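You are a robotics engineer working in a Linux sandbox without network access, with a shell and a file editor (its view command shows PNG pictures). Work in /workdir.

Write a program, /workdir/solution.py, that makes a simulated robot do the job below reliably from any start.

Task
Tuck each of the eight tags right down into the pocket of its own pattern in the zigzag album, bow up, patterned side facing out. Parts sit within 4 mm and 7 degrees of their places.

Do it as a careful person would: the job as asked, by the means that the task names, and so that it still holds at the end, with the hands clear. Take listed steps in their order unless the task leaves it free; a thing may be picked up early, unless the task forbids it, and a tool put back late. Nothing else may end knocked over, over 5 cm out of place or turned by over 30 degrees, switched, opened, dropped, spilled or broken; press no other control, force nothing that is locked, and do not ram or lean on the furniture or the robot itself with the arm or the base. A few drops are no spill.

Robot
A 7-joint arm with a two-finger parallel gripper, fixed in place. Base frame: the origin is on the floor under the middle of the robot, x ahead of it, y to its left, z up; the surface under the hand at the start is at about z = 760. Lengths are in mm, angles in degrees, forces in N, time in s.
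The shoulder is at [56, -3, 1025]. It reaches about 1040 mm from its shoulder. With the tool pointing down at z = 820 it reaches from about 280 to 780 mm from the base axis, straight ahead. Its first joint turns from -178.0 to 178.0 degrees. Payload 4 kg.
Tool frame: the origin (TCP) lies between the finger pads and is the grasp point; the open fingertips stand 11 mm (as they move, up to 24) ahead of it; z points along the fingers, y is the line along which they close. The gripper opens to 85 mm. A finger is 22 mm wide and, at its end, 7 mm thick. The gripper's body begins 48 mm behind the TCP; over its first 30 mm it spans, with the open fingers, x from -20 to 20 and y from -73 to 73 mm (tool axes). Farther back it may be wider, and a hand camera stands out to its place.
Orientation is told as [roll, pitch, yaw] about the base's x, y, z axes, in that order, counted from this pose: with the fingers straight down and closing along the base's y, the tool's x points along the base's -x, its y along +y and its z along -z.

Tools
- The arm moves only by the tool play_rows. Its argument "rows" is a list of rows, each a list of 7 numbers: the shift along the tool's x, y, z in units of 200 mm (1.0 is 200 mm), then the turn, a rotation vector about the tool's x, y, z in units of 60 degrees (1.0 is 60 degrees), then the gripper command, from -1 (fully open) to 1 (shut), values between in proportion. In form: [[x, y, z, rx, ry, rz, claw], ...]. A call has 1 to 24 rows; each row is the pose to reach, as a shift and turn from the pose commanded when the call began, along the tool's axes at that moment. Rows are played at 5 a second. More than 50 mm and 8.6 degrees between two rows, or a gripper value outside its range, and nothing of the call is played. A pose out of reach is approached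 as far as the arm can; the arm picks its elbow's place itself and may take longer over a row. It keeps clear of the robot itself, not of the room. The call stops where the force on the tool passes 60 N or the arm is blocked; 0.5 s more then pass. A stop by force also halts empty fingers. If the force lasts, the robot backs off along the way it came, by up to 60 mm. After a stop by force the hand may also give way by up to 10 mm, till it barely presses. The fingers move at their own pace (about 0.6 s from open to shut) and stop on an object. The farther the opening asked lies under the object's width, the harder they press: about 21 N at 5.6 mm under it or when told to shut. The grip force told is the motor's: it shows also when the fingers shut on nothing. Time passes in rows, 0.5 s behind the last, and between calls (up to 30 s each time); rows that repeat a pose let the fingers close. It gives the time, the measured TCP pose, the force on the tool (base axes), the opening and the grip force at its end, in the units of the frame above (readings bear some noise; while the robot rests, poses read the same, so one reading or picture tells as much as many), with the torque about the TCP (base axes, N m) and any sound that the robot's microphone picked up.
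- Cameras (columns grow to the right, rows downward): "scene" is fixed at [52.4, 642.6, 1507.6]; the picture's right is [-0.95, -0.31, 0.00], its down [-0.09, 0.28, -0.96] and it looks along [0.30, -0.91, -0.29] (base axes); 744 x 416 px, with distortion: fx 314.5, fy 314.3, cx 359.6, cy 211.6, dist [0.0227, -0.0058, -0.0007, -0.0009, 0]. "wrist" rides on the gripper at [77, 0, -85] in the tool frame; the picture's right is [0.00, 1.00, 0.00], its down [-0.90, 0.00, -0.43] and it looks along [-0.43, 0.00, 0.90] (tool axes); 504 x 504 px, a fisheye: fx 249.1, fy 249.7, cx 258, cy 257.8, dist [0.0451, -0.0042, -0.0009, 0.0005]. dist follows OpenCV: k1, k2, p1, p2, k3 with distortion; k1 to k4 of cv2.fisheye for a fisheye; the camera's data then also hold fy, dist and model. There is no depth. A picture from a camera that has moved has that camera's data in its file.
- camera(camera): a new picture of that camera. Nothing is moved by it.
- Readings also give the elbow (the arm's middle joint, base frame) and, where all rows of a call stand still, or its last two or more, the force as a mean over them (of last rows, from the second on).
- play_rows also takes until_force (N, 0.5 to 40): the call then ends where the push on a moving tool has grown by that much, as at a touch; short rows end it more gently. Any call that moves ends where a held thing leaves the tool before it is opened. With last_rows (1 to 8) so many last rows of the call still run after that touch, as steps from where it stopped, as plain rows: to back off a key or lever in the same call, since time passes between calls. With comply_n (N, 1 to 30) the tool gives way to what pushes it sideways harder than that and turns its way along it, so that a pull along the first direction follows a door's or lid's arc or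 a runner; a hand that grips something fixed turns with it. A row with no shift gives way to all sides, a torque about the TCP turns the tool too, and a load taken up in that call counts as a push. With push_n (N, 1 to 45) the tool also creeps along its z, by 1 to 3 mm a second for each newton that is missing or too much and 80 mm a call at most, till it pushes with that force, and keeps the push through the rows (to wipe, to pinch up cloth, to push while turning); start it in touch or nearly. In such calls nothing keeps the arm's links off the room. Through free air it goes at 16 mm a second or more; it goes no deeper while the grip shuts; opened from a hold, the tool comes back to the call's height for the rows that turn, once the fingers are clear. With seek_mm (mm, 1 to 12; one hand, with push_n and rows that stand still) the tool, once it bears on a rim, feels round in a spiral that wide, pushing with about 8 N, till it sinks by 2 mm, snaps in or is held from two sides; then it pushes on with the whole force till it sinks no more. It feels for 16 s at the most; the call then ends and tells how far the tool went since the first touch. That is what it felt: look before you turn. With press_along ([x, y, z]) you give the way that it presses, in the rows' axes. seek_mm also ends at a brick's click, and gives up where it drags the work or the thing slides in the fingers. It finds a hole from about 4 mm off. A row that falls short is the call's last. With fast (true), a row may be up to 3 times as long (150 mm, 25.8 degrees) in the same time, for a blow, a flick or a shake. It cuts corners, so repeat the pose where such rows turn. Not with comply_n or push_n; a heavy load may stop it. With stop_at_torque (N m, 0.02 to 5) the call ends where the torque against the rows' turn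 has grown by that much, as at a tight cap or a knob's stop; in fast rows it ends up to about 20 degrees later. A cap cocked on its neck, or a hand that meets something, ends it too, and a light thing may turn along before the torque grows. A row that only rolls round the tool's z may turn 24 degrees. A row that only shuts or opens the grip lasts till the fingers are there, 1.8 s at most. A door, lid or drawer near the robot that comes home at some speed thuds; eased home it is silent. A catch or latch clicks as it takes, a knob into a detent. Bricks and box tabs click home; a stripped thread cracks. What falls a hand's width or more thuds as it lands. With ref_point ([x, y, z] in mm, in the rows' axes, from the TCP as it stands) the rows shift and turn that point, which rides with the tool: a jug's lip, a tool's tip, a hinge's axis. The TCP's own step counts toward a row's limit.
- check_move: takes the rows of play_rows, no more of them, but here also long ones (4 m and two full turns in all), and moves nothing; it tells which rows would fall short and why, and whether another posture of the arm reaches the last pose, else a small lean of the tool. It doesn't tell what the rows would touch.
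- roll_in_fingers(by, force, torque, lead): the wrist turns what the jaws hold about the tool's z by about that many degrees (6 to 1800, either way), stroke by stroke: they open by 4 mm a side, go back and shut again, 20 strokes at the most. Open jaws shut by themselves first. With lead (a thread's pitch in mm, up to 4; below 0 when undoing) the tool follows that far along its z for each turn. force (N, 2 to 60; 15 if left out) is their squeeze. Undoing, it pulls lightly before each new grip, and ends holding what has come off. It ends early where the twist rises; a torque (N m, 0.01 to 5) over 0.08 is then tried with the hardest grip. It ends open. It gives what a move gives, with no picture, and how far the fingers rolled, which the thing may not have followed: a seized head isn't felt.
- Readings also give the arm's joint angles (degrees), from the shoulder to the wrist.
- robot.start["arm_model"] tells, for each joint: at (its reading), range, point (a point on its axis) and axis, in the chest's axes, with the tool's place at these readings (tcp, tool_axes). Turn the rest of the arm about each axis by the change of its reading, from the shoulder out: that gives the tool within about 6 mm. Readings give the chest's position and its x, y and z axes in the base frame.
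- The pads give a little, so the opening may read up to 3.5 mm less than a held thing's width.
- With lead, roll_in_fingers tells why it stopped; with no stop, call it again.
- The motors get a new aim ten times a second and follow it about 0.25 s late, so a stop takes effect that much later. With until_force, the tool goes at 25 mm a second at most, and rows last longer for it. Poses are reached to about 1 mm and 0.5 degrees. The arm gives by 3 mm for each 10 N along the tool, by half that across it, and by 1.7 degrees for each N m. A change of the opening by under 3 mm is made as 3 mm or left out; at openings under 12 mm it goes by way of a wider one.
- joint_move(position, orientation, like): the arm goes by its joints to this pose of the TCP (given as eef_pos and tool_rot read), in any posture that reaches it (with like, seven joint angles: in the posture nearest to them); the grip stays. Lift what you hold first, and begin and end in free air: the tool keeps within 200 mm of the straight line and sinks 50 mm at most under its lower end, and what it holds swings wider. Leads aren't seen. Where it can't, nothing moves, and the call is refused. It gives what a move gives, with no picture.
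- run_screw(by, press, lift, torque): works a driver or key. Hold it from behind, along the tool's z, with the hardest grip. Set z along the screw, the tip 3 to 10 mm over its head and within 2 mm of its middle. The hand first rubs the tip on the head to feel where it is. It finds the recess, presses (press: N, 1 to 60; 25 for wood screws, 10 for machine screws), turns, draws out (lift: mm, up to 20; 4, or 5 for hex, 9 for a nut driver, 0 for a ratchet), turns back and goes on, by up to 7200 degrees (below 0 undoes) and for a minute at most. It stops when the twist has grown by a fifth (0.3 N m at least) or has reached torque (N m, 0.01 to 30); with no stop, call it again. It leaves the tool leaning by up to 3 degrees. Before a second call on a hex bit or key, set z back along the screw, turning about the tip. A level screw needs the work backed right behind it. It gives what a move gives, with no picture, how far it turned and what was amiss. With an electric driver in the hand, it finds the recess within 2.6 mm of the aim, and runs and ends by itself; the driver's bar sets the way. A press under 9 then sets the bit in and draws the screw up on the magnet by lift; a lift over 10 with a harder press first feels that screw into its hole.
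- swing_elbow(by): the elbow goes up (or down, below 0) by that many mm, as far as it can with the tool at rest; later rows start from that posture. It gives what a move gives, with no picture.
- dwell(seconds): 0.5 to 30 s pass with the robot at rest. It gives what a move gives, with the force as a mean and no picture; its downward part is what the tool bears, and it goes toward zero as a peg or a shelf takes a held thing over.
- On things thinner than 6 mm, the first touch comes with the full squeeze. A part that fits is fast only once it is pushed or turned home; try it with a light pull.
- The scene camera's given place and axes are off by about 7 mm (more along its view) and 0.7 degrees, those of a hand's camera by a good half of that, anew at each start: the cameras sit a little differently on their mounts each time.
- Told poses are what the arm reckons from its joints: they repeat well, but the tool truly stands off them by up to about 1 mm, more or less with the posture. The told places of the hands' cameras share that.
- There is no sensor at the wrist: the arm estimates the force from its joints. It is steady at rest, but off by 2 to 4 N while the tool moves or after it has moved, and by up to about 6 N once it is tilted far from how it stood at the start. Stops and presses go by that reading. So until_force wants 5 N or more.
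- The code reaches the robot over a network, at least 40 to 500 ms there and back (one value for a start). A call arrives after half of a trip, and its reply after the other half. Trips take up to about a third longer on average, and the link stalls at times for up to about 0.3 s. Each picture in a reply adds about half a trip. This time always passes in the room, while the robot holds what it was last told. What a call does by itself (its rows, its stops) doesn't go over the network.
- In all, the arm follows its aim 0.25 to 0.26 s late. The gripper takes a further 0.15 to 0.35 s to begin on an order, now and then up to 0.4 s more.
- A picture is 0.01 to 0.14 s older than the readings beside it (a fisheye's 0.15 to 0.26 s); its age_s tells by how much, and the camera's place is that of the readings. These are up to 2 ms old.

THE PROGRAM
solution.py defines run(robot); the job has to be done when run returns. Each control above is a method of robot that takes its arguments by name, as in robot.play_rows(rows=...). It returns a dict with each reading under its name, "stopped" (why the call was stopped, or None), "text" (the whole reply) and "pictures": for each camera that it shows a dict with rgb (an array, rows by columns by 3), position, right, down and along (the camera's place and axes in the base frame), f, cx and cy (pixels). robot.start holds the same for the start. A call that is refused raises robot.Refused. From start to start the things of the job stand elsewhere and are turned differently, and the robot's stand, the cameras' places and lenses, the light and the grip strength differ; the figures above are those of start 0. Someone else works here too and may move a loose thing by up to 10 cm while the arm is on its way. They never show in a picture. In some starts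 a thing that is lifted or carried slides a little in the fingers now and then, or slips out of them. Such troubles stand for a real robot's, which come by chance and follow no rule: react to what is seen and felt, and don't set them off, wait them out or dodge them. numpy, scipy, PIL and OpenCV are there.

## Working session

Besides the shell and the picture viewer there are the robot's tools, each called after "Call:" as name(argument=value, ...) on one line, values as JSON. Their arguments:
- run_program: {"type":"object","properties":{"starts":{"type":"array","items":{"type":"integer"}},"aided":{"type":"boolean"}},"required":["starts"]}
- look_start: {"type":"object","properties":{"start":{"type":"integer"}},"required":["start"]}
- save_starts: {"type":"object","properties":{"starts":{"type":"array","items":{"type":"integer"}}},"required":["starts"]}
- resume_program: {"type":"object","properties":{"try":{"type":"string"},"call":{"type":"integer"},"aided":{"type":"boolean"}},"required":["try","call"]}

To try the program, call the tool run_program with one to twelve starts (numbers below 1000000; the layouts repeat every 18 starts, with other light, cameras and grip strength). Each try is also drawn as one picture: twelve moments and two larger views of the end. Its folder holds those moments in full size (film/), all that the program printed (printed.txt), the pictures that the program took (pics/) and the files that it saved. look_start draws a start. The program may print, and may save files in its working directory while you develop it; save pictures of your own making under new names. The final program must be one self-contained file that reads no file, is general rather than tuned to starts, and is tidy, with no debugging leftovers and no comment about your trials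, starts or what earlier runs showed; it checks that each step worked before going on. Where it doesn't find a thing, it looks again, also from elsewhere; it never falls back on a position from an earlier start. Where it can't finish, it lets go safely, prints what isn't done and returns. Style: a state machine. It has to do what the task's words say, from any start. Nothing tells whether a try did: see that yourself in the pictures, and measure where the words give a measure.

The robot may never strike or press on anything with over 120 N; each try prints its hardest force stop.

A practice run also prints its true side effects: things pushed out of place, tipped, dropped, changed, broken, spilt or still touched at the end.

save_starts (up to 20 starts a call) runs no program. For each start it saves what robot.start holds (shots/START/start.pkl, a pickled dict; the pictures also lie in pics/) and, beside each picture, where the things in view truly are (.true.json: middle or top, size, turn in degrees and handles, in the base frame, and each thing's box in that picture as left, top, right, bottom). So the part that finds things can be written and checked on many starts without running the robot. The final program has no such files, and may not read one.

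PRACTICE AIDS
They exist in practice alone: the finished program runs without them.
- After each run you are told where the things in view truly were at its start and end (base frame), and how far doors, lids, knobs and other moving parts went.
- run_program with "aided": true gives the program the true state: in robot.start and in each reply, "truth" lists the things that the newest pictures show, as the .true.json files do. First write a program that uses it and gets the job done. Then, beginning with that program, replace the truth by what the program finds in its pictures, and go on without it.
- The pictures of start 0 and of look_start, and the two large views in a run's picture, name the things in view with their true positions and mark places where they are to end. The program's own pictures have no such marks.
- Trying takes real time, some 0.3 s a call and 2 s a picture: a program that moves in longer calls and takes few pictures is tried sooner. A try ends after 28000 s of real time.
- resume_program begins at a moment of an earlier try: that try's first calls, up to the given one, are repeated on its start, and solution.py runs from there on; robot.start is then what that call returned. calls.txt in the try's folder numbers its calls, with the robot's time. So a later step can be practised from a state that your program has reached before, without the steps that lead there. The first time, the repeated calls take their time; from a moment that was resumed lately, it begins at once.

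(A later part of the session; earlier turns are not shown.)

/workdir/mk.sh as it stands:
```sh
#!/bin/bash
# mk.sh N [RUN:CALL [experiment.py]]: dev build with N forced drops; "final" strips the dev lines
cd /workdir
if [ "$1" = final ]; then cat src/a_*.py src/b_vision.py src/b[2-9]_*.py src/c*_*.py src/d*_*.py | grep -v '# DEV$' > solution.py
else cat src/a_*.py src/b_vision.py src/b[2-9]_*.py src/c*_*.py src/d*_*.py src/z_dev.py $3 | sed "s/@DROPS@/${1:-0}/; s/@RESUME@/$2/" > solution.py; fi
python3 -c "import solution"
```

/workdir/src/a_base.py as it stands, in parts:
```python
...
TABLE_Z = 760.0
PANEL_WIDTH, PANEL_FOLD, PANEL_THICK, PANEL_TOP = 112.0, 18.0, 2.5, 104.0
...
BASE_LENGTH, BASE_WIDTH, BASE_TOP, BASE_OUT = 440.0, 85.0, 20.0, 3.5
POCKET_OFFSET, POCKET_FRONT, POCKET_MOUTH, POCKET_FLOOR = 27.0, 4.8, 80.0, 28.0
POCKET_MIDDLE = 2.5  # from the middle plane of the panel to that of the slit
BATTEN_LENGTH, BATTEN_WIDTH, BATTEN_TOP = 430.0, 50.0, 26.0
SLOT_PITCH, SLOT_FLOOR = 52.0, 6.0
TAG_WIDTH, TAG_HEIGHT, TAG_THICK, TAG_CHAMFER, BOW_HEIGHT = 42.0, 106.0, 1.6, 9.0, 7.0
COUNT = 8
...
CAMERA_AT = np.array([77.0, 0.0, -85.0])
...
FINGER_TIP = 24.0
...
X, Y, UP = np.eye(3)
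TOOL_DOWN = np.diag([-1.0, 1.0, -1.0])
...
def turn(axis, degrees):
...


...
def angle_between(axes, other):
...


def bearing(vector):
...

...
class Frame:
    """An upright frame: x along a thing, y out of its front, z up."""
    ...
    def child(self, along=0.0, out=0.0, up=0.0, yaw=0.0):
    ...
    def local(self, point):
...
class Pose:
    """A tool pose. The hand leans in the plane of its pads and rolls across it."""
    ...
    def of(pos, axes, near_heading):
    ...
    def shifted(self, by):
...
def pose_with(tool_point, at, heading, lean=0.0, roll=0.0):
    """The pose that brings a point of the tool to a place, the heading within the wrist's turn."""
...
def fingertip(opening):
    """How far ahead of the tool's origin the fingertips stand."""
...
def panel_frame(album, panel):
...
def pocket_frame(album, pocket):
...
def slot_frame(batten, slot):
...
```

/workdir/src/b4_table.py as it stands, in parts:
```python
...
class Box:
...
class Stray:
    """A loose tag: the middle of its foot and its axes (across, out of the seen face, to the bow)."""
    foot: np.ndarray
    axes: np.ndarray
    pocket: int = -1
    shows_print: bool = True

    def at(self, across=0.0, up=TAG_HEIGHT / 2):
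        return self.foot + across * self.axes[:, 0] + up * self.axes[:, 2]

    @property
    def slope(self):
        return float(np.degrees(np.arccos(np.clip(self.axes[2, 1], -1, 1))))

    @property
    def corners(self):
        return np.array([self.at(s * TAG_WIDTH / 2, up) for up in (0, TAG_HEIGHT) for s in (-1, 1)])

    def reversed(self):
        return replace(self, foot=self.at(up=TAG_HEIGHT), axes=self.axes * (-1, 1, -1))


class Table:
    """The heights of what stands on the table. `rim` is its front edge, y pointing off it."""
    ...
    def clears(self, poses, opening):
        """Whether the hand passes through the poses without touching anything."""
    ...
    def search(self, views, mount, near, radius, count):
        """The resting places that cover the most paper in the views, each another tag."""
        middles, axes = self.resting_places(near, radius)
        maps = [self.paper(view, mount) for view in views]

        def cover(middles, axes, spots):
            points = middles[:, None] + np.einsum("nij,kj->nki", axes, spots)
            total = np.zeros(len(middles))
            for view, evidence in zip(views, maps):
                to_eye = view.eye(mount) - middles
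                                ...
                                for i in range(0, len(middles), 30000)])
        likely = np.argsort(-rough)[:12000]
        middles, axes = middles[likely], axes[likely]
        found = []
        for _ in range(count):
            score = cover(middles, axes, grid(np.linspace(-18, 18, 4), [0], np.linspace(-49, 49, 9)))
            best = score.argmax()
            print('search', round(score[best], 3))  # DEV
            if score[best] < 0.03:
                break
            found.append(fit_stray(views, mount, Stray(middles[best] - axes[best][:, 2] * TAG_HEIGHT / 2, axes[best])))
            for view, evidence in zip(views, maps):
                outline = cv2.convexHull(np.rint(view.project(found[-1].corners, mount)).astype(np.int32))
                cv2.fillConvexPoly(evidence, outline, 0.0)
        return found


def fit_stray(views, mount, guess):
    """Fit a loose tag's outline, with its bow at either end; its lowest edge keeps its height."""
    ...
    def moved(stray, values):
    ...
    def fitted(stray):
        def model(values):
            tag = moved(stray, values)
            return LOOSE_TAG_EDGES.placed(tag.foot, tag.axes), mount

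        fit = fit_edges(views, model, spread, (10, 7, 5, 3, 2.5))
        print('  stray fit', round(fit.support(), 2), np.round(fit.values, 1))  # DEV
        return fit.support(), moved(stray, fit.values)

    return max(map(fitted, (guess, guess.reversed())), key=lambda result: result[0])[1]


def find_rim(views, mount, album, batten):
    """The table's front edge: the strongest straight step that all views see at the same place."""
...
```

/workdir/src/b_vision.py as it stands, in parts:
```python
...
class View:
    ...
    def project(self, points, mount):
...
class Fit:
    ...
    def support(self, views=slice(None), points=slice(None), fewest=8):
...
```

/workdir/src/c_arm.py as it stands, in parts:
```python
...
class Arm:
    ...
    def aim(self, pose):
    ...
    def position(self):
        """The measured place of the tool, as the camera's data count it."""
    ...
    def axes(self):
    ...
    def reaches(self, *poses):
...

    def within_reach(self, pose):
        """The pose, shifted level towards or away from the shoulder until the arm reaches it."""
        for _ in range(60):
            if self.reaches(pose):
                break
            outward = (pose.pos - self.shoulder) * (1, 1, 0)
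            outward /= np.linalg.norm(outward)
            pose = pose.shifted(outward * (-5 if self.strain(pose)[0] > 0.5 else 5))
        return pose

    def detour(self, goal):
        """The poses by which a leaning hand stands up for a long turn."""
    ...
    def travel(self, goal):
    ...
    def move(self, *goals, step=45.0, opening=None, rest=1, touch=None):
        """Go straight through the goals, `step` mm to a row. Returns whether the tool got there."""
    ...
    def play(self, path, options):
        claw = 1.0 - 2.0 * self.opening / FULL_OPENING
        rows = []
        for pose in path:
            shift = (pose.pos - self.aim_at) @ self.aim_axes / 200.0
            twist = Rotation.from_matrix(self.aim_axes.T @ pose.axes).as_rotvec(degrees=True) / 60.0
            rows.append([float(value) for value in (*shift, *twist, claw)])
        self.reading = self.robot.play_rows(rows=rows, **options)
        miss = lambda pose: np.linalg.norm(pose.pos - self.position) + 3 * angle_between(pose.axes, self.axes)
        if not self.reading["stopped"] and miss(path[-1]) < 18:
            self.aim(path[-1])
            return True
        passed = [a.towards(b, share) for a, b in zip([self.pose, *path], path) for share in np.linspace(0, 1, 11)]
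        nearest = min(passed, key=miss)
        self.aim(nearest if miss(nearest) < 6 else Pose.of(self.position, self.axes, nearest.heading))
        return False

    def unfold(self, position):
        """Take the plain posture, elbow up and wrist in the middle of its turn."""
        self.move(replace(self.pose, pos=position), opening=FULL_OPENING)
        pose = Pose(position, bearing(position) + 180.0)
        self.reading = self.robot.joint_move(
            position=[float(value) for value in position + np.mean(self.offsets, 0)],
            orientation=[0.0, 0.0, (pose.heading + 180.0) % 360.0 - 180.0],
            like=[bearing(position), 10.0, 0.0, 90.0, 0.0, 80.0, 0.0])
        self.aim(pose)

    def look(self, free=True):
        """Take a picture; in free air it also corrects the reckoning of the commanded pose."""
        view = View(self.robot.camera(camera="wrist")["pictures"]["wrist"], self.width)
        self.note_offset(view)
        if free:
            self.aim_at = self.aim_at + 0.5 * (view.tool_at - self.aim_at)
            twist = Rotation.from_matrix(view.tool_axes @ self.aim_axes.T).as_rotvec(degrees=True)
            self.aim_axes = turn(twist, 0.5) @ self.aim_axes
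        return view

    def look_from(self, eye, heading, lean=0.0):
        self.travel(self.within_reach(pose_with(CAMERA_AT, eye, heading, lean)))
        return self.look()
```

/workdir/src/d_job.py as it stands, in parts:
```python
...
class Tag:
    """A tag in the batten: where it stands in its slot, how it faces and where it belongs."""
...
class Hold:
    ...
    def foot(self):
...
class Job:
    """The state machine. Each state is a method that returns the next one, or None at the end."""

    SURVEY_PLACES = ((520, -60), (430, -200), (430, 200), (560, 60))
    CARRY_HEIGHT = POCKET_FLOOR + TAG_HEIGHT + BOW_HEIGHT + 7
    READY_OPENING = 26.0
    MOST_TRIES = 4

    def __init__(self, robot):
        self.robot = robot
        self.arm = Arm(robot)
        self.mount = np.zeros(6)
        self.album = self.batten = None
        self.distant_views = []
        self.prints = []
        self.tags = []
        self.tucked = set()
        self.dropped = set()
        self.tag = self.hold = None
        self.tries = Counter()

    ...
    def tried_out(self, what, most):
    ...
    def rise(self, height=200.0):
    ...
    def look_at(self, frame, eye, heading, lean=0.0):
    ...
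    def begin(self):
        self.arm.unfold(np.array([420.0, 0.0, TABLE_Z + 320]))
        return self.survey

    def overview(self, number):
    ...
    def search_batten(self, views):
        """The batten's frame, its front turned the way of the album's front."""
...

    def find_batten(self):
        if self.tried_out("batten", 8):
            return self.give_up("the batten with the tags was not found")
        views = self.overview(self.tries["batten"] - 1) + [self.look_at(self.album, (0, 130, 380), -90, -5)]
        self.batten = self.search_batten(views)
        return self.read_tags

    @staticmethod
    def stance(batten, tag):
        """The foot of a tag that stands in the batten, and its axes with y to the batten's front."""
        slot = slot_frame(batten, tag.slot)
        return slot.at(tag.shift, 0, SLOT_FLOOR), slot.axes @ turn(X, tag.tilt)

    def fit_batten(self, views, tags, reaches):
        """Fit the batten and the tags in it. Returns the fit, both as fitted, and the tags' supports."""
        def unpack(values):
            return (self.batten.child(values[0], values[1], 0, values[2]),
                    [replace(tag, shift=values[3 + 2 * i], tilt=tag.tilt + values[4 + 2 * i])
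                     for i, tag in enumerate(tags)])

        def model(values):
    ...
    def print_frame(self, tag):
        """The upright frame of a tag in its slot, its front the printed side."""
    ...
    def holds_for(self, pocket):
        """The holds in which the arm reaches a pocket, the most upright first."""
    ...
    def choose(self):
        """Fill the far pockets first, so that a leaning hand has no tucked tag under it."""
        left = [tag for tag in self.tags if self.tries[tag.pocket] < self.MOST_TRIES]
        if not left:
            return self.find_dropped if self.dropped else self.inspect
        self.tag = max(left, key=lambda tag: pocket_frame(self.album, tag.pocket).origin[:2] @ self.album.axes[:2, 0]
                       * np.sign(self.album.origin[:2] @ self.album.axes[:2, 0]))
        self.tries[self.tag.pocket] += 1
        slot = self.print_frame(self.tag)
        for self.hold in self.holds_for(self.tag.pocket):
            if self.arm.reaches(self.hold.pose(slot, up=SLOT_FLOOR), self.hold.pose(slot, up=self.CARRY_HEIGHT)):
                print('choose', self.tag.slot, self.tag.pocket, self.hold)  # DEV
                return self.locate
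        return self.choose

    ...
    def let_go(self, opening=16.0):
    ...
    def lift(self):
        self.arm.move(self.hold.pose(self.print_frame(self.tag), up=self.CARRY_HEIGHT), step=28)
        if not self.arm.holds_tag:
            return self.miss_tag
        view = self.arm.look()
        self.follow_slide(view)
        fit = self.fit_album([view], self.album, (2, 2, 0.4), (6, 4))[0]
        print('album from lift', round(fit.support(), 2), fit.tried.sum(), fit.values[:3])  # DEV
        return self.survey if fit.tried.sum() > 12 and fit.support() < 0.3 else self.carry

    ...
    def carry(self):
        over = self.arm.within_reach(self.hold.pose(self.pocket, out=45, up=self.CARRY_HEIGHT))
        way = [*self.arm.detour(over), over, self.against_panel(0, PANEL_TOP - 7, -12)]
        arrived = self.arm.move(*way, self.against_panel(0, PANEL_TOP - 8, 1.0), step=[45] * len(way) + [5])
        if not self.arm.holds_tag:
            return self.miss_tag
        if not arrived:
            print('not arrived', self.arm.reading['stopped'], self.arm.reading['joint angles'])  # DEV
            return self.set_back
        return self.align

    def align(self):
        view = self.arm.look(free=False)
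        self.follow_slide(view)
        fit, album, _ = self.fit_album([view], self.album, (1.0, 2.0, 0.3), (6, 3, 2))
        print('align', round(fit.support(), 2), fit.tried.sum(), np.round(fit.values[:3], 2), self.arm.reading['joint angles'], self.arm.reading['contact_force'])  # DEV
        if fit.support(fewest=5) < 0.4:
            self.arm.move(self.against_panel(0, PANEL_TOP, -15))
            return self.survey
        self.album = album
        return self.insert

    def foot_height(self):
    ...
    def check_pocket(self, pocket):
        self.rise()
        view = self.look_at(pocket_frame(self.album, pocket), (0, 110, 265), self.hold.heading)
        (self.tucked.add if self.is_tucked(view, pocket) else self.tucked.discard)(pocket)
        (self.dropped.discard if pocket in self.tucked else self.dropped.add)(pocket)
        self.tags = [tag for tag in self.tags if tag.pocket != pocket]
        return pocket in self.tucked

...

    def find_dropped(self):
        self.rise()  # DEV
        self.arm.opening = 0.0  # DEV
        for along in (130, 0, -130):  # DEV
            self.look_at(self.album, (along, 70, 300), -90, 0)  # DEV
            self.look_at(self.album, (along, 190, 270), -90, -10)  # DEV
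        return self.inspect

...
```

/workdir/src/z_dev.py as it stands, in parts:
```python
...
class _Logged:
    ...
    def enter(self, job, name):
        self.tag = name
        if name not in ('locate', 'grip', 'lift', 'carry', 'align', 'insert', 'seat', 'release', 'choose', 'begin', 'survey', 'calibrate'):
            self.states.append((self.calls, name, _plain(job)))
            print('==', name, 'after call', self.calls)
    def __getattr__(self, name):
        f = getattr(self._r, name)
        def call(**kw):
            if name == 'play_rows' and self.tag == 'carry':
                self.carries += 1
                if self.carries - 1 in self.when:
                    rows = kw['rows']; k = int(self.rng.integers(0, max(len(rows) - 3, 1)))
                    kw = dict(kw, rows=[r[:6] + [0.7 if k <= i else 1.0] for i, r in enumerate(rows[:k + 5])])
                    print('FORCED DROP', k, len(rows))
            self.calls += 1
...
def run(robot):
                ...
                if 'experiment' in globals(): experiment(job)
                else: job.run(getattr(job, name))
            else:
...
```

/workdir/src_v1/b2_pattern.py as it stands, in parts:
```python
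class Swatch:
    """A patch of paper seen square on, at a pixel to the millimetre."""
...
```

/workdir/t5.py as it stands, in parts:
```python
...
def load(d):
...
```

View /workdir/v/a.png

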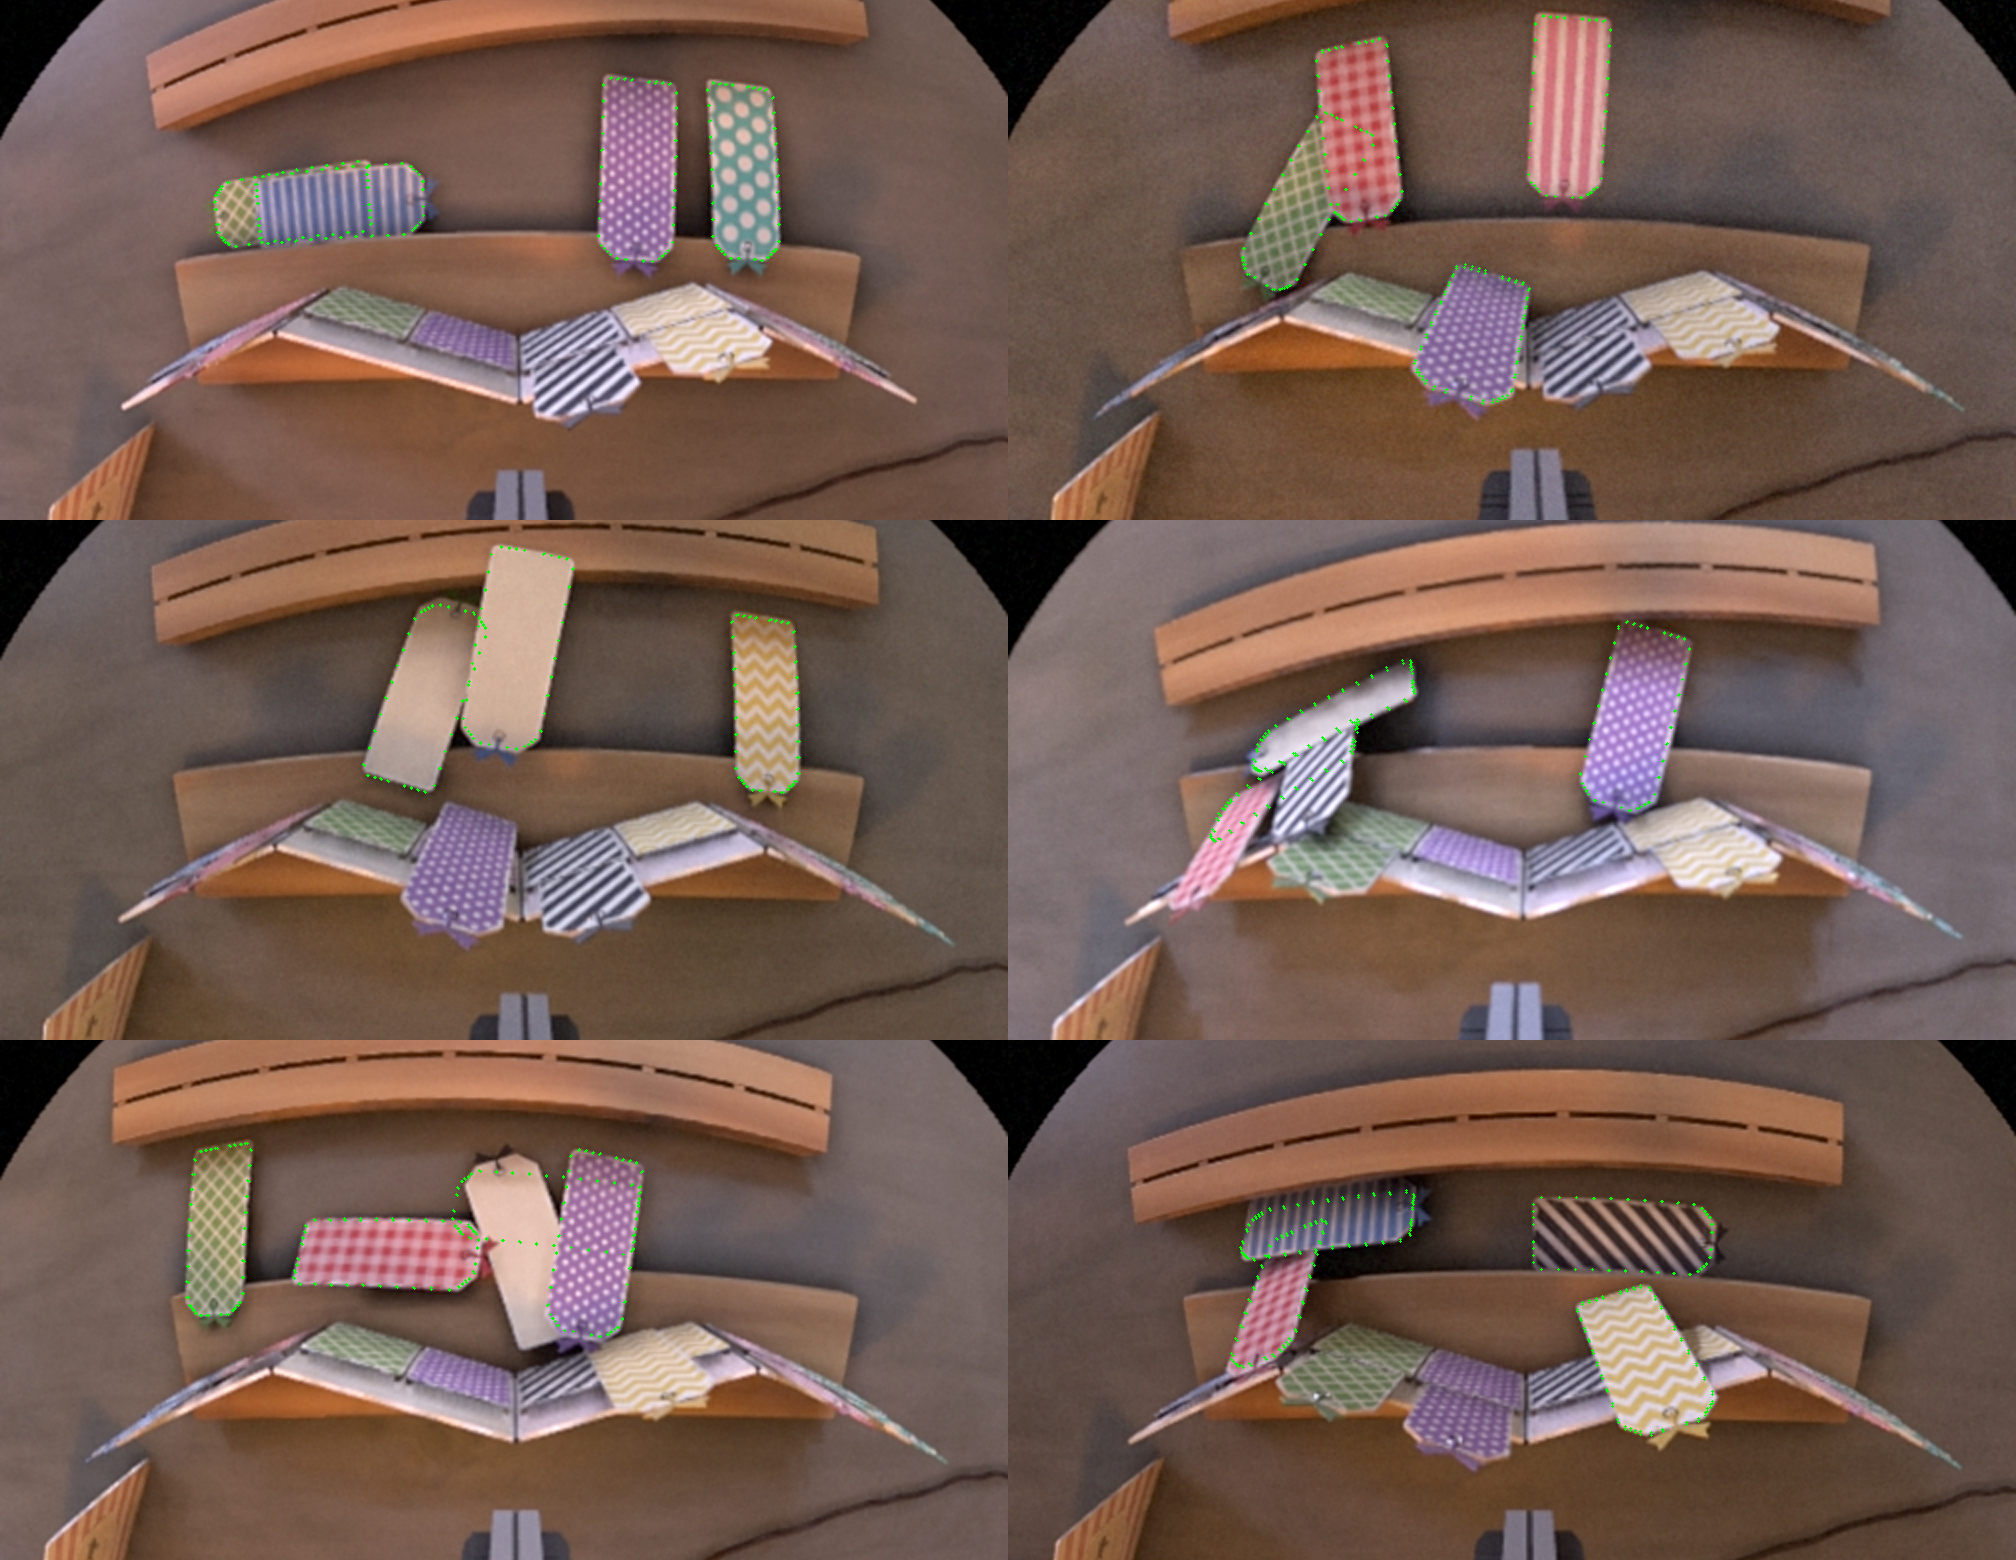

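```bash
cd /workdir && python3 t20.py runs/012_start1[2-7] runs/011_start102 && python3 - <<'E'
import pickle,numpy as np
log=pickle.load(open('runs/012_start13/log.pkl','rb'))
s=log[0][2]
m=s['arm_model']
for k,v in m.items(): print(k,v)
T={}
for n,kw,r,_ in log:
    for t in r.get('truth',[]): T[t['name']]=t
for k,t in T.items():
    if 'pocket tag' not in k: print(k,t)
print([t for k,t in T.items() if 'pink' in k])
E
```

```text
runs/012_start12 batten [ -5. 182.  13.] 7.0
    teal p [134.  86.  12.] yaw 180.0 tilt 78 [ 0. 24.]
    purple [69. 83. 13.] yaw 177.0 tilt 78 [ 0. 26.]
    green  [-141.   71.    1.] yaw 90.0 tilt 90 [0. 1.]
    blue p [-105.   68.    2.] yaw 270.0 tilt 90 [1. 3.]
runs/012_start13 batten [  5. 212.  13.] 2.0
    pink p [ 25. 110.   1.] yaw 177.0 tilt 90 [0. 1.]
    purple [-23.  -0.  75.] yaw 162.0 tilt 16 [ 20. 129.]
    green  [-130.   64.   16.] yaw 149.0 tilt 77 [ 0. 32.]
    red po [-94. 102.  11.] yaw 185.0 tilt 80 [ 0. 22.]
runs/012_start14 batten [ -2. 167.  13.] 3.0
    yellow [146.  80.  13.] yaw 181.0 tilt 78 [ 0. 26.]
    purple [-25.  -1.  75.] yaw 162.0 tilt 12 [ 20. 131.]
    green  [-49.  83.  13.] yaw 162.0 tilt 102 [-1. 26.]
    blue p [-4. 98. 24.] yaw 350.0 tilt 93 [20. 28.]
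runs/012_start15 batten [ -6. 139.  13.] 6.0
    black  [-105.   47.   50.] yaw 201.0 tilt 30 [ 0. 99.]
    purple [62. 63. 16.] yaw 166.0 tilt 75 [ 0. 32.]
    red po [-151.   16.   73.] yaw 198.0 tilt 21 [ 20. 126.]
    blue p [-112.   68.   17.] yaw 290.0 tilt 90 [ 0. 35.]
runs/012_start16 batten [-35. 166.  13.] -3.0
    yellow [59.  8. 76.] yaw 198.0 tilt 0 [ 20. 133.]
    black  [ 5. 62. 16.] yaw 197.0 tilt 105 [-1. 34.]
    purple [44. 60. 18.] yaw 170.0 tilt 73 [ 0. 35.]
    green  [-182.   82.   13.] yaw 177.0 tilt 78 [ 0. 26.]
    red po [-70.  59.  17.] yaw 262.0 tilt 84 [ 0. 33.]
runs/012_start17 batten [-33. 130.  13.] 2.0
    yellow [54. 14. 73.] yaw 198.0 tilt 22 [ 20. 126.]
    black  [61. 67.  1.] yaw 270.0 tilt 90 [0. 1.]
    red po [-135.   40.   49.] yaw 198.0 tilt 31 [ 0. 97.]
    blue p [-115.   84.   10.] yaw 271.0 tilt 90 [ 0. 20.]
runs/011_start102 batten [ -4. 182.  13.] 7.0
    red po [-128.   45.   47.] yaw 196.0 tilt 34 [ 0. 94.]
at [-20.82, 22.83, 25.69, 76.37, -9.77, 82.97, -134.07]
range [[-175.0, 175.0], [-126.0, 126.0], [-175.0, 175.0], [2.0, 145.0], [-175.0, 175.0], [-117.0, 117.0], [-175.0, 175.0]]
point [[60.0, 0.0, -128.4], [58.1, -5.0, 0.0], [132.1, -40.0, 193.9], [212.8, -64.5, 386.7], [361.1, -208.7, 360.1], [434.3, -284.2, 347.1], [434.4, -284.0, 179.7]]
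axis [[0.0, 0.0, 1.0], [0.3555, 0.9347, 0.0], [-0.3626, 0.1379, -0.9217], [0.6938, 0.7002, -0.1682], [-0.6901, 0.7133, 0.1226], [0.7187, 0.6953, 0.0003], [-0.0001, -0.0003, 1.0]]
slides [False, False, False, False, False, False, False]
tcp [434.5, -284.0, 37.6]
tool_axes [[-1.0, 0.0002, -0.0001], [0.0002, 1.0, 0.0003], [0.0001, 0.0003, -1.0]]
pocket album {'name': 'pocket album', 'centre': [635.0, -210.0, 812.0], 'size': [440.0, 85.0, 104.0], 'yaw': -135.0, 'tilt': 0, 'foot_top_z': [760.0, 864.0]}
metal table lamp {'name': 'metal table lamp', 'centre': [732.0, -470.0, 1081.0], 'size': [140.0, 140.0, 643.0], 'yaw': -135.0, 'tilt': 0, 'foot_top_z': [760.0, 1403.0]}
slotted batten {'name': 'slotted batten', 'centre': [491.0, -59.0, 773.0], 'size': [430.0, 50.0, 26.0], 'yaw': -133.0, 'tilt': 0, 'foot_top_z': [760.0, 786.0]}
album cover {'name': 'album cover', 'centre': [496.0, -568.0, 822.0], 'handles': [[486.0, -476.0, 865.0]], 'moves': 'turns', 'axis': [0.0, 0.0, -1.0], 'pivot': [500.0, -670.0, 822.0], 'now': 139.3, 'shut_open': [0.0, 194.0]}
lamp shade {'name': 'lamp shade', 'centre': [732.0, -470.0, 1289.0], 'moves': 'turns', 'axis': [0.0, 0.0, 1.0], 'pivot': [732.0, -470.0, 1372.0], 'now': 0.0, 'shut_open': [0.0, 360.0]}
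metal table lamp cord {'name': 'metal table lamp cord', 'centre': [950.0, -109.0, 769.0], 'corners': [[772.0, -413.0, 768.0], [1115.0, 126.0, 807.0], [1115.0, 126.0, 800.0], [772.0, -413.0, 768.0]], 'top_z': 850.0}
lamp button {'name': 'lamp button', 'centre': [686.0, -482.0, 789.0], 'handles': [[686.0, -482.0, 795.0]], 'moves': 'slides', 'axis': [0.0, 0.0, -1.0], 'now': -0.0, 'shut_open': [0.0, 4.0]}
metal table lamp plug {'name': 'metal table lamp plug', 'centre': [1123.0, 133.0, 880.0], 'size': [36.0, 40.0, 43.0], 'yaw': -45.0, 'tilt': 90, 'foot_top_z': [860.0, 900.0]}
dotted tag {'name': 'dotted tag', 'centre': [454.0, -712.0, 840.0], 'size': [70.0, 3.0, 129.0], 'yaw': -135.0, 'tilt': 0, 'foot_top_z': [776.0, 904.0]}
scrapbook album {'name': 'scrapbook album', 'centre': [448.0, -747.0, 822.0], 'size': [204.0, 55.0, 125.0], 'yaw': -135.0, 'tilt': 0, 'foot_top_z': [760.0, 885.0]}
pink page {'name': 'pink page', 'centre': [435.0, -734.0, 820.0], 'handles': [[366.0, -804.0, 865.0]], 'moves': 'turns', 'axis': [0.0, 0.0, -1.0], 'pivot': [500.0, -670.0, 822.0], 'now': 10.6, 'shut_open': [0.0, 186.0]}
[{'name': 'pink pocket tag', 'centre': [577.0, -117.0, 761.0], 'size': [42.0, 2.0, 113.0], 'yaw': -138.0, 'tilt': 90, 'foot_top_z': [760.0, 761.0]}, {'name': 'pink page', 'centre': [435.0, -734.0, 820.0], 'handles': [[366.0, -804.0, 865.0]], 'moves': 'turns', 'axis': [0.0, 0.0, -1.0], 'pivot': [500.0, -670.0, 822.0], 'now': 10.6, 'shut_open': [0.0, 186.0]}]
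```

```bash
cd /workdir && cp -r src src_v2 && python3 - <<'E'
import re
def sub(path, old, new, count=1):
    s=open(path).read()
    assert s.count(old)>=1, (path, old)
    open(path,'w').write(s.replace(old,new,count))

# ---- table
p='src/b4_table.py'
sub(p,'''    """A loose tag: the middle of its foot and its axes (across, out of the seen face, to the bow)."""
    foot: np.ndarray
    axes: np.ndarray
    pocket: int = -1''','''    """A loose tag: the middle of its foot and its axes (across, out of its upper face, to the bow)."""
    foot: np.ndarray
    axes: np.ndarray
    support: float = 0.0
    pocket: int = -1''')
sub(p,'''    def reversed(self):
''','''    @property
    def frame(self):
        """The upright frame at its foot whose front the print would face, were it stood up."""
        return Frame(self.foot, bearing(self.axes[:, 0]) + (0.0 if self.shows_print else 180.0))

    @property
    def box(self):
        spans = np.ptp(self.frame.local(self.corners), axis=0)
        return Box(Frame(np.array([*self.at()[:2], TABLE_Z]), self.frame.yaw), spans[0], spans[1],
                   self.corners[:, 2].max() - TABLE_Z)

    def reversed(self):
''')
sub(p,'''        """The resting places that cover the most paper in the views, each another tag."""''','''        """The resting places that cover the most paper in the views, each at another spot."""''')
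sub(p,'''            if score[best] < 0.03:
                break
            found.append(fit_stray(views, mount, Stray(middles[best] - axes[best][:, 2] * TAG_HEIGHT / 2, axes[best])))
            for view, evidence in zip(views, maps):
                outline = cv2.convexHull(np.rint(view.project(found[-1].corners, mount)).astype(np.int32))
                cv2.fillConvexPoly(evidence, outline, 0.0)
''','''            if score[best] < 0.01:
                break
            found.append(Stray(middles[best] - axes[best][:, 2] * TAG_HEIGHT / 2, axes[best]))
            for view, evidence in zip(views, maps):
                outline = cv2.convexHull(np.rint(view.project(found[-1].corners, mount)).astype(np.int32))
                cv2.fillConvexPoly(evidence, outline, 0.0)
                cv2.polylines(evidence, [outline], True, 0.0, 11)
''')
sub(p,'''        return fit.support(), moved(stray, fit.values)

    return max(map(fitted, (guess, guess.reversed())), key=lambda result: result[0])[1]
''','''        return replace(moved(stray, fit.values), support=fit.support())

    return max(map(fitted, (guess, guess.reversed())), key=lambda stray: stray.support)
''')

# ---- arm
p='src/c_arm.py'
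sub(p,'''    def within_reach(self, pose):''','''    @staticmethod
    def turns_to(*poses):
        """Whether the headings keep off the end of the wrist's turn."""
        return all(abs(pose.heading - bearing(pose.pos) - 180.0) < 168.0 for pose in poses)

    def within_reach(self, pose):''')
sub(p,'''        self.aim(nearest if miss(nearest) < 6 else Pose.of(self.position, self.axes, nearest.heading))
        return False
''','''        if angle_between(nearest.axes, self.axes) > 3:
            nearest = Pose.of(self.position, self.axes, nearest.heading)
        self.aim(nearest if miss(nearest) < 6 else replace(nearest, pos=self.position))
        return False
''')
s=open(p).read()
i=s.index('    def unfold(');j=s.index('    def look(self')
s=s[:i]+'''    def swing(self, pose):
        """Go to the pose by the joints, in a posture with the elbow up. Returns whether it got there."""
        turned = Rotation.from_matrix(pose.axes @ TOOL_DOWN).as_euler("xyz", degrees=True)
        wrist = pose.pos - pose.axes[:, 2] * self.hand_length
        try:
            self.reading = self.robot.joint_move(position=(pose.pos + np.mean(self.offsets, 0)).tolist(),
                                                 orientation=turned.tolist(),
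                                                 like=[bearing(wrist), 10.0, 0.0, 90.0, 0.0, 80.0, 0.0])
        except self.robot.Refused:
            return False
        arrived = not self.reading["stopped"]
        self.aim(pose if arrived else Pose.of(self.position, self.axes, bearing(self.position) + 180.0))
        return arrived

'''+s[j:]
s=s.replace('''        self.travel(self.within_reach(pose_with(CAMERA_AT, eye, heading, lean)))
''','''        heading = bearing(eye) + np.clip((heading - bearing(eye)) % 360.0, 14.0, 346.0)
        self.travel(self.within_reach(pose_with(CAMERA_AT, eye, heading, lean)))
''')
open(p,'w').write(s)

# ---- job
p='src/d_job.py'
sub(p,'''        self.arm.unfold(np.array([420.0, 0.0, TABLE_Z + 320]))
        return self.survey
''','''        ahead = Pose(np.array([420.0, 0.0, TABLE_Z + 320]), 180.0)
        self.arm.move(replace(self.arm.pose, pos=ahead.pos))
        return self.survey if self.arm.swing(ahead) else self.give_up("the arm could not take its posture")
''')
sub(p,'''        self.album = self.batten = None
''','''        self.album = self.batten = self.batten_home = self.rim = None
''')
sub(p,'''        self.tag = self.hold = None
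''','''        self.put_off = set()
        self.strays = []
        self.tag = self.hold = self.stray = None
''')
sub(p,'''        if not left:
            return self.find_dropped if self.dropped else self.inspect
''','''        if self.dropped - self.put_off or (self.dropped and not left):
            return self.find_strays
        if not left:
            return self.restore_batten
''')
sub(p,'''        self.arm.move(self.hold.pose(self.print_frame(self.tag), up=self.CARRY_HEIGHT), step=28)
        if not self.arm.holds_tag:
            return self.miss_tag
        view''','''        self.arm.move(self.arm.pose.shifted(UP * (self.CARRY_HEIGHT - self.foot_height())), step=28)
        if not self.arm.holds_tag:
            return self.miss_tag
        view''')
sub(p,'''        self.tags = [tag for tag in self.tags if tag.pocket != pocket]
''','''        self.put_off.discard(pocket)
        self.tags = [tag for tag in self.tags if tag.pocket != pocket]
''')
s=open(p).read()
s=s[:s.index('    def find_dropped(self):')].rstrip('\n')+'\n'
open(p,'w').write(s)
E
cat > src/d2_stray.py <<'E'

    # -- getting a fallen tag back

    def table(self, strays=()):
        low = [Box(self.album.child(out=BASE_OUT), BASE_LENGTH, BASE_WIDTH, BASE_TOP),
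               Box(self.batten, BATTEN_LENGTH, BATTEN_WIDTH, BATTEN_TOP)] + [stray.box for stray in strays]
        tall = [Box(panel_frame(self.album, panel).child(out=1.8), PANEL_WIDTH, 6.0, PANEL_TOP)
                for panel in range(COUNT // 2)]
        tall += [Box(pocket_frame(self.album, pocket).child(out=POCKET_MIDDLE), TAG_WIDTH, 2.0,
                     POCKET_FLOOR + TAG_HEIGHT + BOW_HEIGHT) for pocket in self.tucked]
        tall += [Box(slot_frame(self.batten, tag.slot), TAG_WIDTH, 12.0, SLOT_FLOOR + TAG_HEIGHT + BOW_HEIGHT)
                 for tag in self.tags]
        return Table(self.rim, low, tall)

    def first_clear(self, ways, opening, strays=()):
        """The first of the ways, each a list of poses, that the hand can take; None if there is none."""
        table = self.table(strays)
        return next((way for way in ways if self.arm.reaches(*way) and self.arm.turns_to(*way)
                     and table.clears(way, opening)), None)

    def come_down(self, pose, opening):
        self.rise()
        self.arm.opening = opening
        above = self.arm.within_reach(pose.shifted(UP * (TABLE_Z + 200 - pose.pos[2])))
        return self.arm.move(*self.arm.detour(above), above) and self.arm.move(pose, step=20)

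    def examine(self, place, slope=0.0):
        """Look for a fallen tag from close by. Returns it with the pocket that it belongs in, or None."""
        self.rise()
        self.arm.opening = 0.0
        spot = Frame(np.array([*place[:2], self.album.origin[2]]), self.album.yaw)
        views = [self.look_at(spot, (along, 60 + slope, 255), -90, -12) for along in (45, -45)]
        for guess in self.table().search(views, self.mount, spot.origin, 100, 1):
            stray = fit_stray(views, self.mount, guess)
            faces = [Swatch(view, self.mount, stray.foot, stray.axes, 17, (55, 92)) for view in views]
            unlikeness, pocket = min((face.unlikeness(self.prints[pocket]), pocket)
                                     for face in faces for pocket in self.dropped)
            if unlikeness > 0.6:
                pocket = min(self.dropped, key=lambda p: np.linalg.norm(pocket_frame(self.album, p).local(place)))
            print('examine', self.album.local(stray.at(0, 56.5)).round(1), 'slope', round(stray.slope), 'yaw', round(stray.frame.yaw - self.album.yaw) % 360, 'up', round(stray.axes[2, 2], 2), 'support', round(stray.support, 2), round(unlikeness, 2), pocket, self.robot.truth(self, stray))  # DEV
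            if stray.support > 0.3:
                return replace(stray, pocket=pocket, shows_print=unlikeness <= 0.6)
        return None

    def find_strays(self):
        """Look the table over. A tag that leans may block a pocket; one that lies can wait."""
        if self.tried_out("strays", 24):
            return self.give_up("a fallen tag could not be picked up")
        self.rise()
        self.arm.opening = 0.0
        spread = 130 + 50 * min(self.tries["unseen"], 2)
        views = [self.look_at(self.album, (along, out, 280), -90, -10)
                 for along in (spread, 0, -spread) for out in (90, 190)]
        self.follow_batten(views)
        self.rim = self.rim or find_rim(views[1::2], self.mount, self.album, self.batten)
        self.strays = []
        guesses = self.table().search(views, self.mount, self.album.at(0, 100), spread + 210,
                                      len(self.dropped) + 2) if self.rim else []
        for guess in guesses:
            stray = self.examine(guess.at(), guess.slope) if len(self.strays) < len(self.dropped) else None
            if stray and all(np.linalg.norm(stray.at() - other.at()) > 15 for other in self.strays):
                self.strays.append(stray)
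        if not self.strays and not self.tried_out("unseen", 2):
            return self.find_strays
        if any(stray.slope > self.STEEP for stray in self.strays):
            self.stray = max(self.strays, key=lambda stray: stray.corners[:, 2].max() + 200 * (stray.slope > self.STEEP))
            return self.take_standing
        if any(self.tries[tag.pocket] < self.MOST_TRIES for tag in self.tags):
            self.put_off = set(self.dropped)
            return self.choose
        if not self.strays:
            return self.give_up("a fallen tag was not found on the table")
        self.stray = max(self.strays, key=lambda stray: (self.batten.local(stray.at())[1] > 0, stray.support))
        return self.clear_lane

    def grip_stray(self):
        """Shut the fingers on the fallen tag and give it a free slot, should it have to be set back."""
        free = set(range(COUNT)) - {tag.slot for tag in self.tags}
        self.tag = Tag(min(free, key=lambda slot: abs(slot - (COUNT - 1) / 2)), pocket=self.stray.pocket)
        self.arm.move(self.arm.pose, opening=0.0, rest=4)
        print('grip stray', self.arm.width, self.arm.reading['contact_force'], self.arm.reading['joint angles'])  # DEV
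        return self.arm.holds_tag

    def take_standing(self):
        """Come down over the free top of a leaning tag, draw it upright and grip it."""
        stray = self.stray
        top_out = stray.frame.local(stray.at(up=TAG_HEIGHT - 8))[1]
        if stray.axes[2, 2] < 0.9 or abs(stray.axes[2, 0]) > 0.07:
            return self.topple
        for hold in self.holds_for(stray.pocket):
            self.hold = replace(hold, slide=5.5)
            way = [self.hold.pose(stray.frame, out=top_out), self.hold.pose(stray.frame),
                   self.hold.pose(stray.frame, up=self.CARRY_HEIGHT + TABLE_Z - stray.foot[2])]
            if self.first_clear([way], self.READY_OPENING):
                if (self.come_down(way[0].shifted(UP * 30), self.READY_OPENING)
                        and self.arm.move(*way[:2], step=4, touch=8) and self.grip_stray()):
                    return self.lift
                self.let_go(self.READY_OPENING)
                return self.find_strays
        return self.topple

    def topple(self):
        """Tip a leaning tag over with the shut fingertips, from behind if there is room, else sideways."""
        stray = self.stray
        face = stray.axes[:, 1]
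        forward = face * (1, 1, 0) / np.linalg.norm(face[:2])
        sideways = np.cross(forward, UP) * np.copysign(1.0, np.cross(forward, UP) @ self.album.axes[:, 1])
        top = stray.corners[np.argsort(stray.corners[:, 2])[2:]].mean(0)
        beside = np.ptp(stray.corners @ sideways) / 2 + 14
        pushes = [(top - 20 * forward - 9 * UP, (25 + top[2] - TABLE_Z) * forward)]
        pushes += [(stray.at() + share * (top - stray.at()) - depth * face - side * beside * sideways,
                    55 * side * sideways)
                   for side in (1, -1) for depth in (6, 0) for share in (0.3, 0.0, -0.3)]
        ways = ([pose, pose.shifted(push)] for start, push in pushes for lean in (0, -15, -30, -45)
                for pose in [pose_with(FINGER_TIP * UP, start, bearing(forward) + 180, lean)])
        way = self.first_clear(ways, 0.0)
        print('topple', way and (self.album.local(way[0].pos).round(), self.album.local(way[1].pos).round(), way[0].lean))  # DEV
        if not way:
            return self.give_up("a fallen tag leans where the hand can't get at it")
        if self.come_down(way[0].shifted(UP * 40), 0.0):
            self.arm.move(*way, step=5, touch=7)
        return self.find_strays

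    def follow_batten(self, views):
        fit, batten, _, _ = self.fit_batten(views, [], (10, 6, 4, 3, 2))
        if fit.support() < 0.4:
            self.batten = self.search_batten(views)
            fit, batten, _, _ = self.fit_batten(views, [], (10, 6, 4, 3, 2))
        print('batten', round(fit.support(), 2), self.album.local(batten.origin).round(1), round(batten.yaw - self.album.yaw, 1))  # DEV
        self.batten = batten

    def slide_batten(self, goal):
        """Grip the empty batten and slide it over the table. Returns whether it is at the goal."""
        for attempt in range(4):
            if np.linalg.norm(goal.local(self.batten.origin)) < 8 and abs(goal.yaw - self.batten.yaw) < 3:
                return True
            ways = ([pose_with(np.zeros(3), self.batten.at(along, 0, BATTEN_TOP + 1), self.batten.yaw + heading)]
                    for along in (0, -40, 40, -80, 80, -120, 120, -160) for heading in (180, 0))
            way = self.first_clear(ways, BATTEN_WIDTH + 16, self.strays)
            if not way or attempt == 3:
                break
            grip = way[0]
            end = Pose(goal.at(*self.batten.local(grip.pos)), grip.heading + goal.yaw - self.batten.yaw)
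            if self.come_down(grip.shifted(UP * 28), BATTEN_WIDTH + 16) and self.arm.move(grip, step=5, touch=10):
                self.arm.move(grip, opening=BATTEN_WIDTH - 7, rest=4)
                print('batten grip', self.arm.width, self.arm.reading['contact_force'])  # DEV
                if abs(self.arm.width - BATTEN_WIDTH) < 4.5:
                    self.arm.move(end, step=5, touch=20)
                    print('batten slid', self.arm.width, self.arm.reading['contact_force'], self.arm.reading['stopped'])  # DEV
                    yaw = self.batten.yaw + self.arm.pose.heading - grip.heading
                    self.batten = Frame(self.arm.pose.pos, yaw).child(*-self.batten.local(grip.pos))
            self.let_go(BATTEN_WIDTH + 16)
            self.rise()
            self.follow_batten([self.look_at(self.batten, (along, 60, 280), -90, -5) for along in (110, -110)])
        return False

    @property
    def dock(self):
        """The place on the table's rim, well to the side of the robot, where a level hand can pinch."""
        along = self.rim.local(self.arm.shoulder)[0]
        return self.rim.child(along + np.copysign(410.0, self.rim.local(self.album.origin)[0] - along))

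    @property
    def base_front(self):
        return self.rim.local(self.album.at(out=BASE_OUT + BASE_WIDTH / 2))[1]

    def clear_lane(self):
        """Slide the batten aside, so that the tag can be drawn along it to the rim."""
        in_front = self.batten.local(self.stray.at())[1] > 0
        goal = self.dock.child(np.copysign(BATTEN_LENGTH / 2 + 70, self.dock.local(self.arm.shoulder)[0]),
                               self.base_front + 58 if in_front else -BATTEN_WIDTH / 2 - 8)
        self.batten_home = self.batten_home or self.batten
        if not self.slide_batten(goal):
            return self.give_up("the batten could not be moved out of a fallen tag's way")
        self.tries["strokes"] = 0
        return self.steer

    def steer(self):
        """Choose the next stroke: into the lane, along it, round till the bow points off the table, to the rim."""
        self.stray = stray = self.examine(self.stray.at())
        if not stray or stray.slope > self.STEEP or self.tried_out("strokes", 25):
            return self.find_strays
        holds = self.holds_for(stray.pocket)
        if not holds:
            return self.give_up("a pocket is out of reach")
        self.hold = holds[0]
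        batten_out = self.rim.local(self.batten.origin)[1]
        along, out, up = self.dock.local(stray.at())
        lane = ((batten_out + BATTEN_WIDTH / 2) / 2 if batten_out < self.base_front / 2
                else (batten_out - BATTEN_WIDTH / 2 + self.base_front) / 2)
        pinch = self.pinch_pose()
        twist = (self.rim.yaw - 90 - bearing(pinch.axes[:, 2]) + 180.0) % 360.0 - 180.0
        lacking = 10.0 - self.rim.local(pinch.pos + pinch.axes[:, 2] * FINGER_TIP)[1]
        print('steer', round(along), round(out), 'lane', round(lane), 'twist', round(twist), 'lacking', round(lacking, 1))  # DEV
        if up > 6 or out < lane - 18 or (abs(along) > 30 and out > lane + 18):
            done = self.draw((0, lane - out))
        elif abs(along) > 30:
            done = self.draw((-along, lane - out))
        elif abs(twist) > 9:
            done = self.rotate(twist)
        elif abs(lacking) > 3:
            done = self.draw((0, lacking))
        else:
            return self.pinch
        return self.steer if done else self.give_up("a fallen tag lies where the hand can't get at it")

    def draw(self, shift):
        """Draw the lying tag by a fingertip. It lags behind the finger, so it never goes too far."""
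        shift = self.rim.axes[:, :2] @ shift * min(1.1, 110.0 / np.linalg.norm(shift))
        spots = sorted((self.stray.at(up=up) for up in (30, 53, 76)), key=lambda spot: spot[2] * (self.stray.slope > 5))
        ways = ([pose, pose.shifted(shift)] for spot in spots for lean in (0, -10, -20, -30) for heading in (-90, -120)
                for pose in [pose_with(FINGER_TIP * UP - 11 * np.sign(lean) * X, spot - 0.08 * shift + 6 * UP,
                                       self.album.yaw + heading, lean)])
        return self.stroke(self.first_clear(ways, 0.0), 0.0, self.stray.at() + 0.8 * shift)

    def rotate(self, twist):
        """Turn the lying tag by two spread fingertips. It follows by about a half."""
        angle, opening = np.clip(1.7 * twist, -80, 80), 76.0
        ways = ([pose, replace(pose, heading=pose.heading + angle)] for heading in (0, 180)
                for pose in [pose_with(fingertip(opening) * UP, self.stray.at() + 6 * UP,
                                       self.stray.frame.yaw + heading - 0.22 * angle)])
        return self.stroke(self.first_clear(ways, opening), opening, self.stray.at())

    def stroke(self, way, opening, expected):
        """Feel down for the tag, press on it with a few newtons and follow the way."""
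        if way and self.come_down(way[0].shifted(UP * 8), opening):
            touched = not self.arm.move(way[0].shifted(UP * -14), step=3, touch=6)
            print('stroke', touched, round(self.arm.position[2] - way[0].pos[2] + 6, 1), way[0].lean, self.arm.reading['contact_force'])  # DEV
            if touched:
                pressed = [pose.shifted(UP * (self.arm.position[2] - 2.5 - way[0].pos[2])) for pose in way]
                self.arm.move(*pressed, step=(3, 7))
                print('  drawn', self.arm.reading['contact_force'], (self.arm.reading['stopped'] or '')[:30])  # DEV
                self.stray = replace(self.stray, foot=self.stray.foot + expected - self.stray.at())
            self.arm.move(self.arm.pose.shifted(UP * 15), step=5, rest=0)
        return way is not None

    def pinch_pose(self):
        return self.hold.pose(self.stray.frame, up=1.0, tilt=-90.0 if self.stray.shows_print else 90.0)

    def pinch(self):
        """With the hand level, take the tag by the end that stands over the rim, and stand it up."""
        pinch = self.pinch_pose()
        before = pinch.shifted(-40 * pinch.axes[:, 2])
        upright = self.hold.pose(self.stray.frame, up=self.CARRY_HEIGHT + 20)
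        self.rise(260.0)
        self.arm.move(self.arm.pose, opening=self.READY_OPENING)
        if not self.arm.swing(before.shifted(UP * 220)):
            return self.give_up("the hand could not be brought level beside the table")
        print('level', self.arm.reading['joint angles'], self.arm.reading['elbow'])  # DEV
        if self.arm.move(before, step=30):
            self.arm.look()
            if self.arm.move(before, pinch, step=5, touch=10):
                self.grip_stray()
        if not self.arm.holds_tag:
            self.arm.move(self.arm.pose, opening=self.READY_OPENING, rest=3)
            self.arm.move(self.arm.pose.shifted(-40 * pinch.axes[:, 2]), step=10)
        self.arm.move(self.arm.pose.shifted(UP * 220), step=28)
        if not self.arm.swing(upright):
            return self.give_up("the hand could not be brought upright")
        print('upright', self.arm.reading['joint angles'], self.arm.width)  # DEV
        return self.lift if self.arm.holds_tag else self.find_strays
E
cat > src/d3_end.py <<'E'

    # -- ending

    def restore_batten(self):
        home, self.batten_home, self.strays = self.batten_home, None, self.strays if self.dropped else []
        if home and not self.slide_batten(home):
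            print("Not done: the batten is not back in its place.")
        return self.inspect

    def give_up(self, why):
        print("Stopped:", why)
        return self.restore_batten

    def inspect(self):
        self.rise()
        if len(self.tucked) < COUNT:
            print(f"Not done: {COUNT - len(self.tucked)} of the {COUNT} pockets have no tag.")
        return None


def run(robot):
    job = Job(robot)
    job.run(job.begin)
E
python3 - <<'E'
p='/workdir/src/d_job.py';s=open(p).read()
s=s.replace("    MOST_TRIES = 4\n","    MOST_TRIES = 4\n    STEEP = 36.0  # a fingertip slips off a tag that leans more steeply\n");open(p,'w').write(s)
p='/workdir/src/z_dev.py';s=open(p).read()
s=s.replace("""    def __getattr__(self, name):
""","""    def truth(self, job, stray):
        T = [t for t in self.log[-1][2].get('truth', []) if 'pocket tag' in t['name']]
        if not T: return ''
        t = min(T, key=lambda t: np.linalg.norm(t['centre'] - stray.at(0, 56.5)))
        return '| %s err %s tilt %d yaw %d' % (t['name'][:4], job.album.axes.T @ (stray.at(0, 56.5) - t['centre']), t['tilt'], (t['yaw'] - job.album.yaw) % 360)
    def __getattr__(self, name):
""")
s=s.replace("else: job.run(getattr(job, name))","else: job.run(getattr(job, name.replace('find_dropped', 'find_strays')))")
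s=s.replace("'begin', 'survey', 'calibrate'):","'begin', 'survey', 'calibrate', 'inspect'):")
open(p,'w').write(s)
E
ls src; cat replay.py; ./mk.sh 0 012_start13:188
```

```text
a_base.py
b2_pattern.py
b3_held.py
b4_table.py
b_vision.py
c_arm.py
d2_stray.py
d3_end.py
d_job.py
x_collect.py
x_slip.py
z_dev.py
import sys,pickle,io,contextlib,solution as S
d=sys.argv[1];log=pickle.load(open(d+'/log.pkl','rb'))
class R:
    start=log[0][2];Refused=Exception;i=0;states=[]
    def enter(s,job,name):
        if name=='find_dropped': s.states.append((s.i,name,S._plain(job)))
    def __getattr__(s,n):
        def c(**kw):
            s.i+=1; assert log[s.i][0]==n,(s.i,n,log[s.i][0]); return log[s.i][2]
        return c
r=R()
with contextlib.redirect_stdout(io.StringIO()): S._run(r)
pickle.dump(r.states,open(d+'/states.pkl','wb'));print(d,[(a,b) for a,b,c in r.states])
```

```bash
cd /workdir && sed -i 's#src/d\*_\*.py#src/d_job.py src/d[2-9]_*.py#g' mk.sh && cat mk.sh && ./mk.sh 0 012_start13:188 && grep -n "^class \|^def run" solution.py
```

```text
#!/bin/bash
# mk.sh N [RUN:CALL [experiment.py]]: dev build with N forced drops; "final" strips the dev lines
cd /workdir
if [ "$1" = final ]; then cat src/a_*.py src/b_vision.py src/b[2-9]_*.py src/c*_*.py src/d_job.py src/d[2-9]_*.py | grep -v '# DEV$' > solution.py
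else cat src/a_*.py src/b_vision.py src/b[2-9]_*.py src/c*_*.py src/d_job.py src/d[2-9]_*.py src/z_dev.py $3 | sed "s/@DROPS@/${1:-0}/; s/@RESUME@/$2/" > solution.py; fi
python3 -c "import solution"
60:class Frame:
80:class Pose:
143:class Edges:
211:class View:
292:class Fit:
372:class Swatch:
418:class Box:
431:class Stray:
465:class Table:
605:class Arm:
747:class Tag:
758:class Hold:
780:class Job:
1440:def run(robot):
1448:class _Unp(_pickle.Unpickler):
1461:class _Logged:
1491:def run(robot):
```

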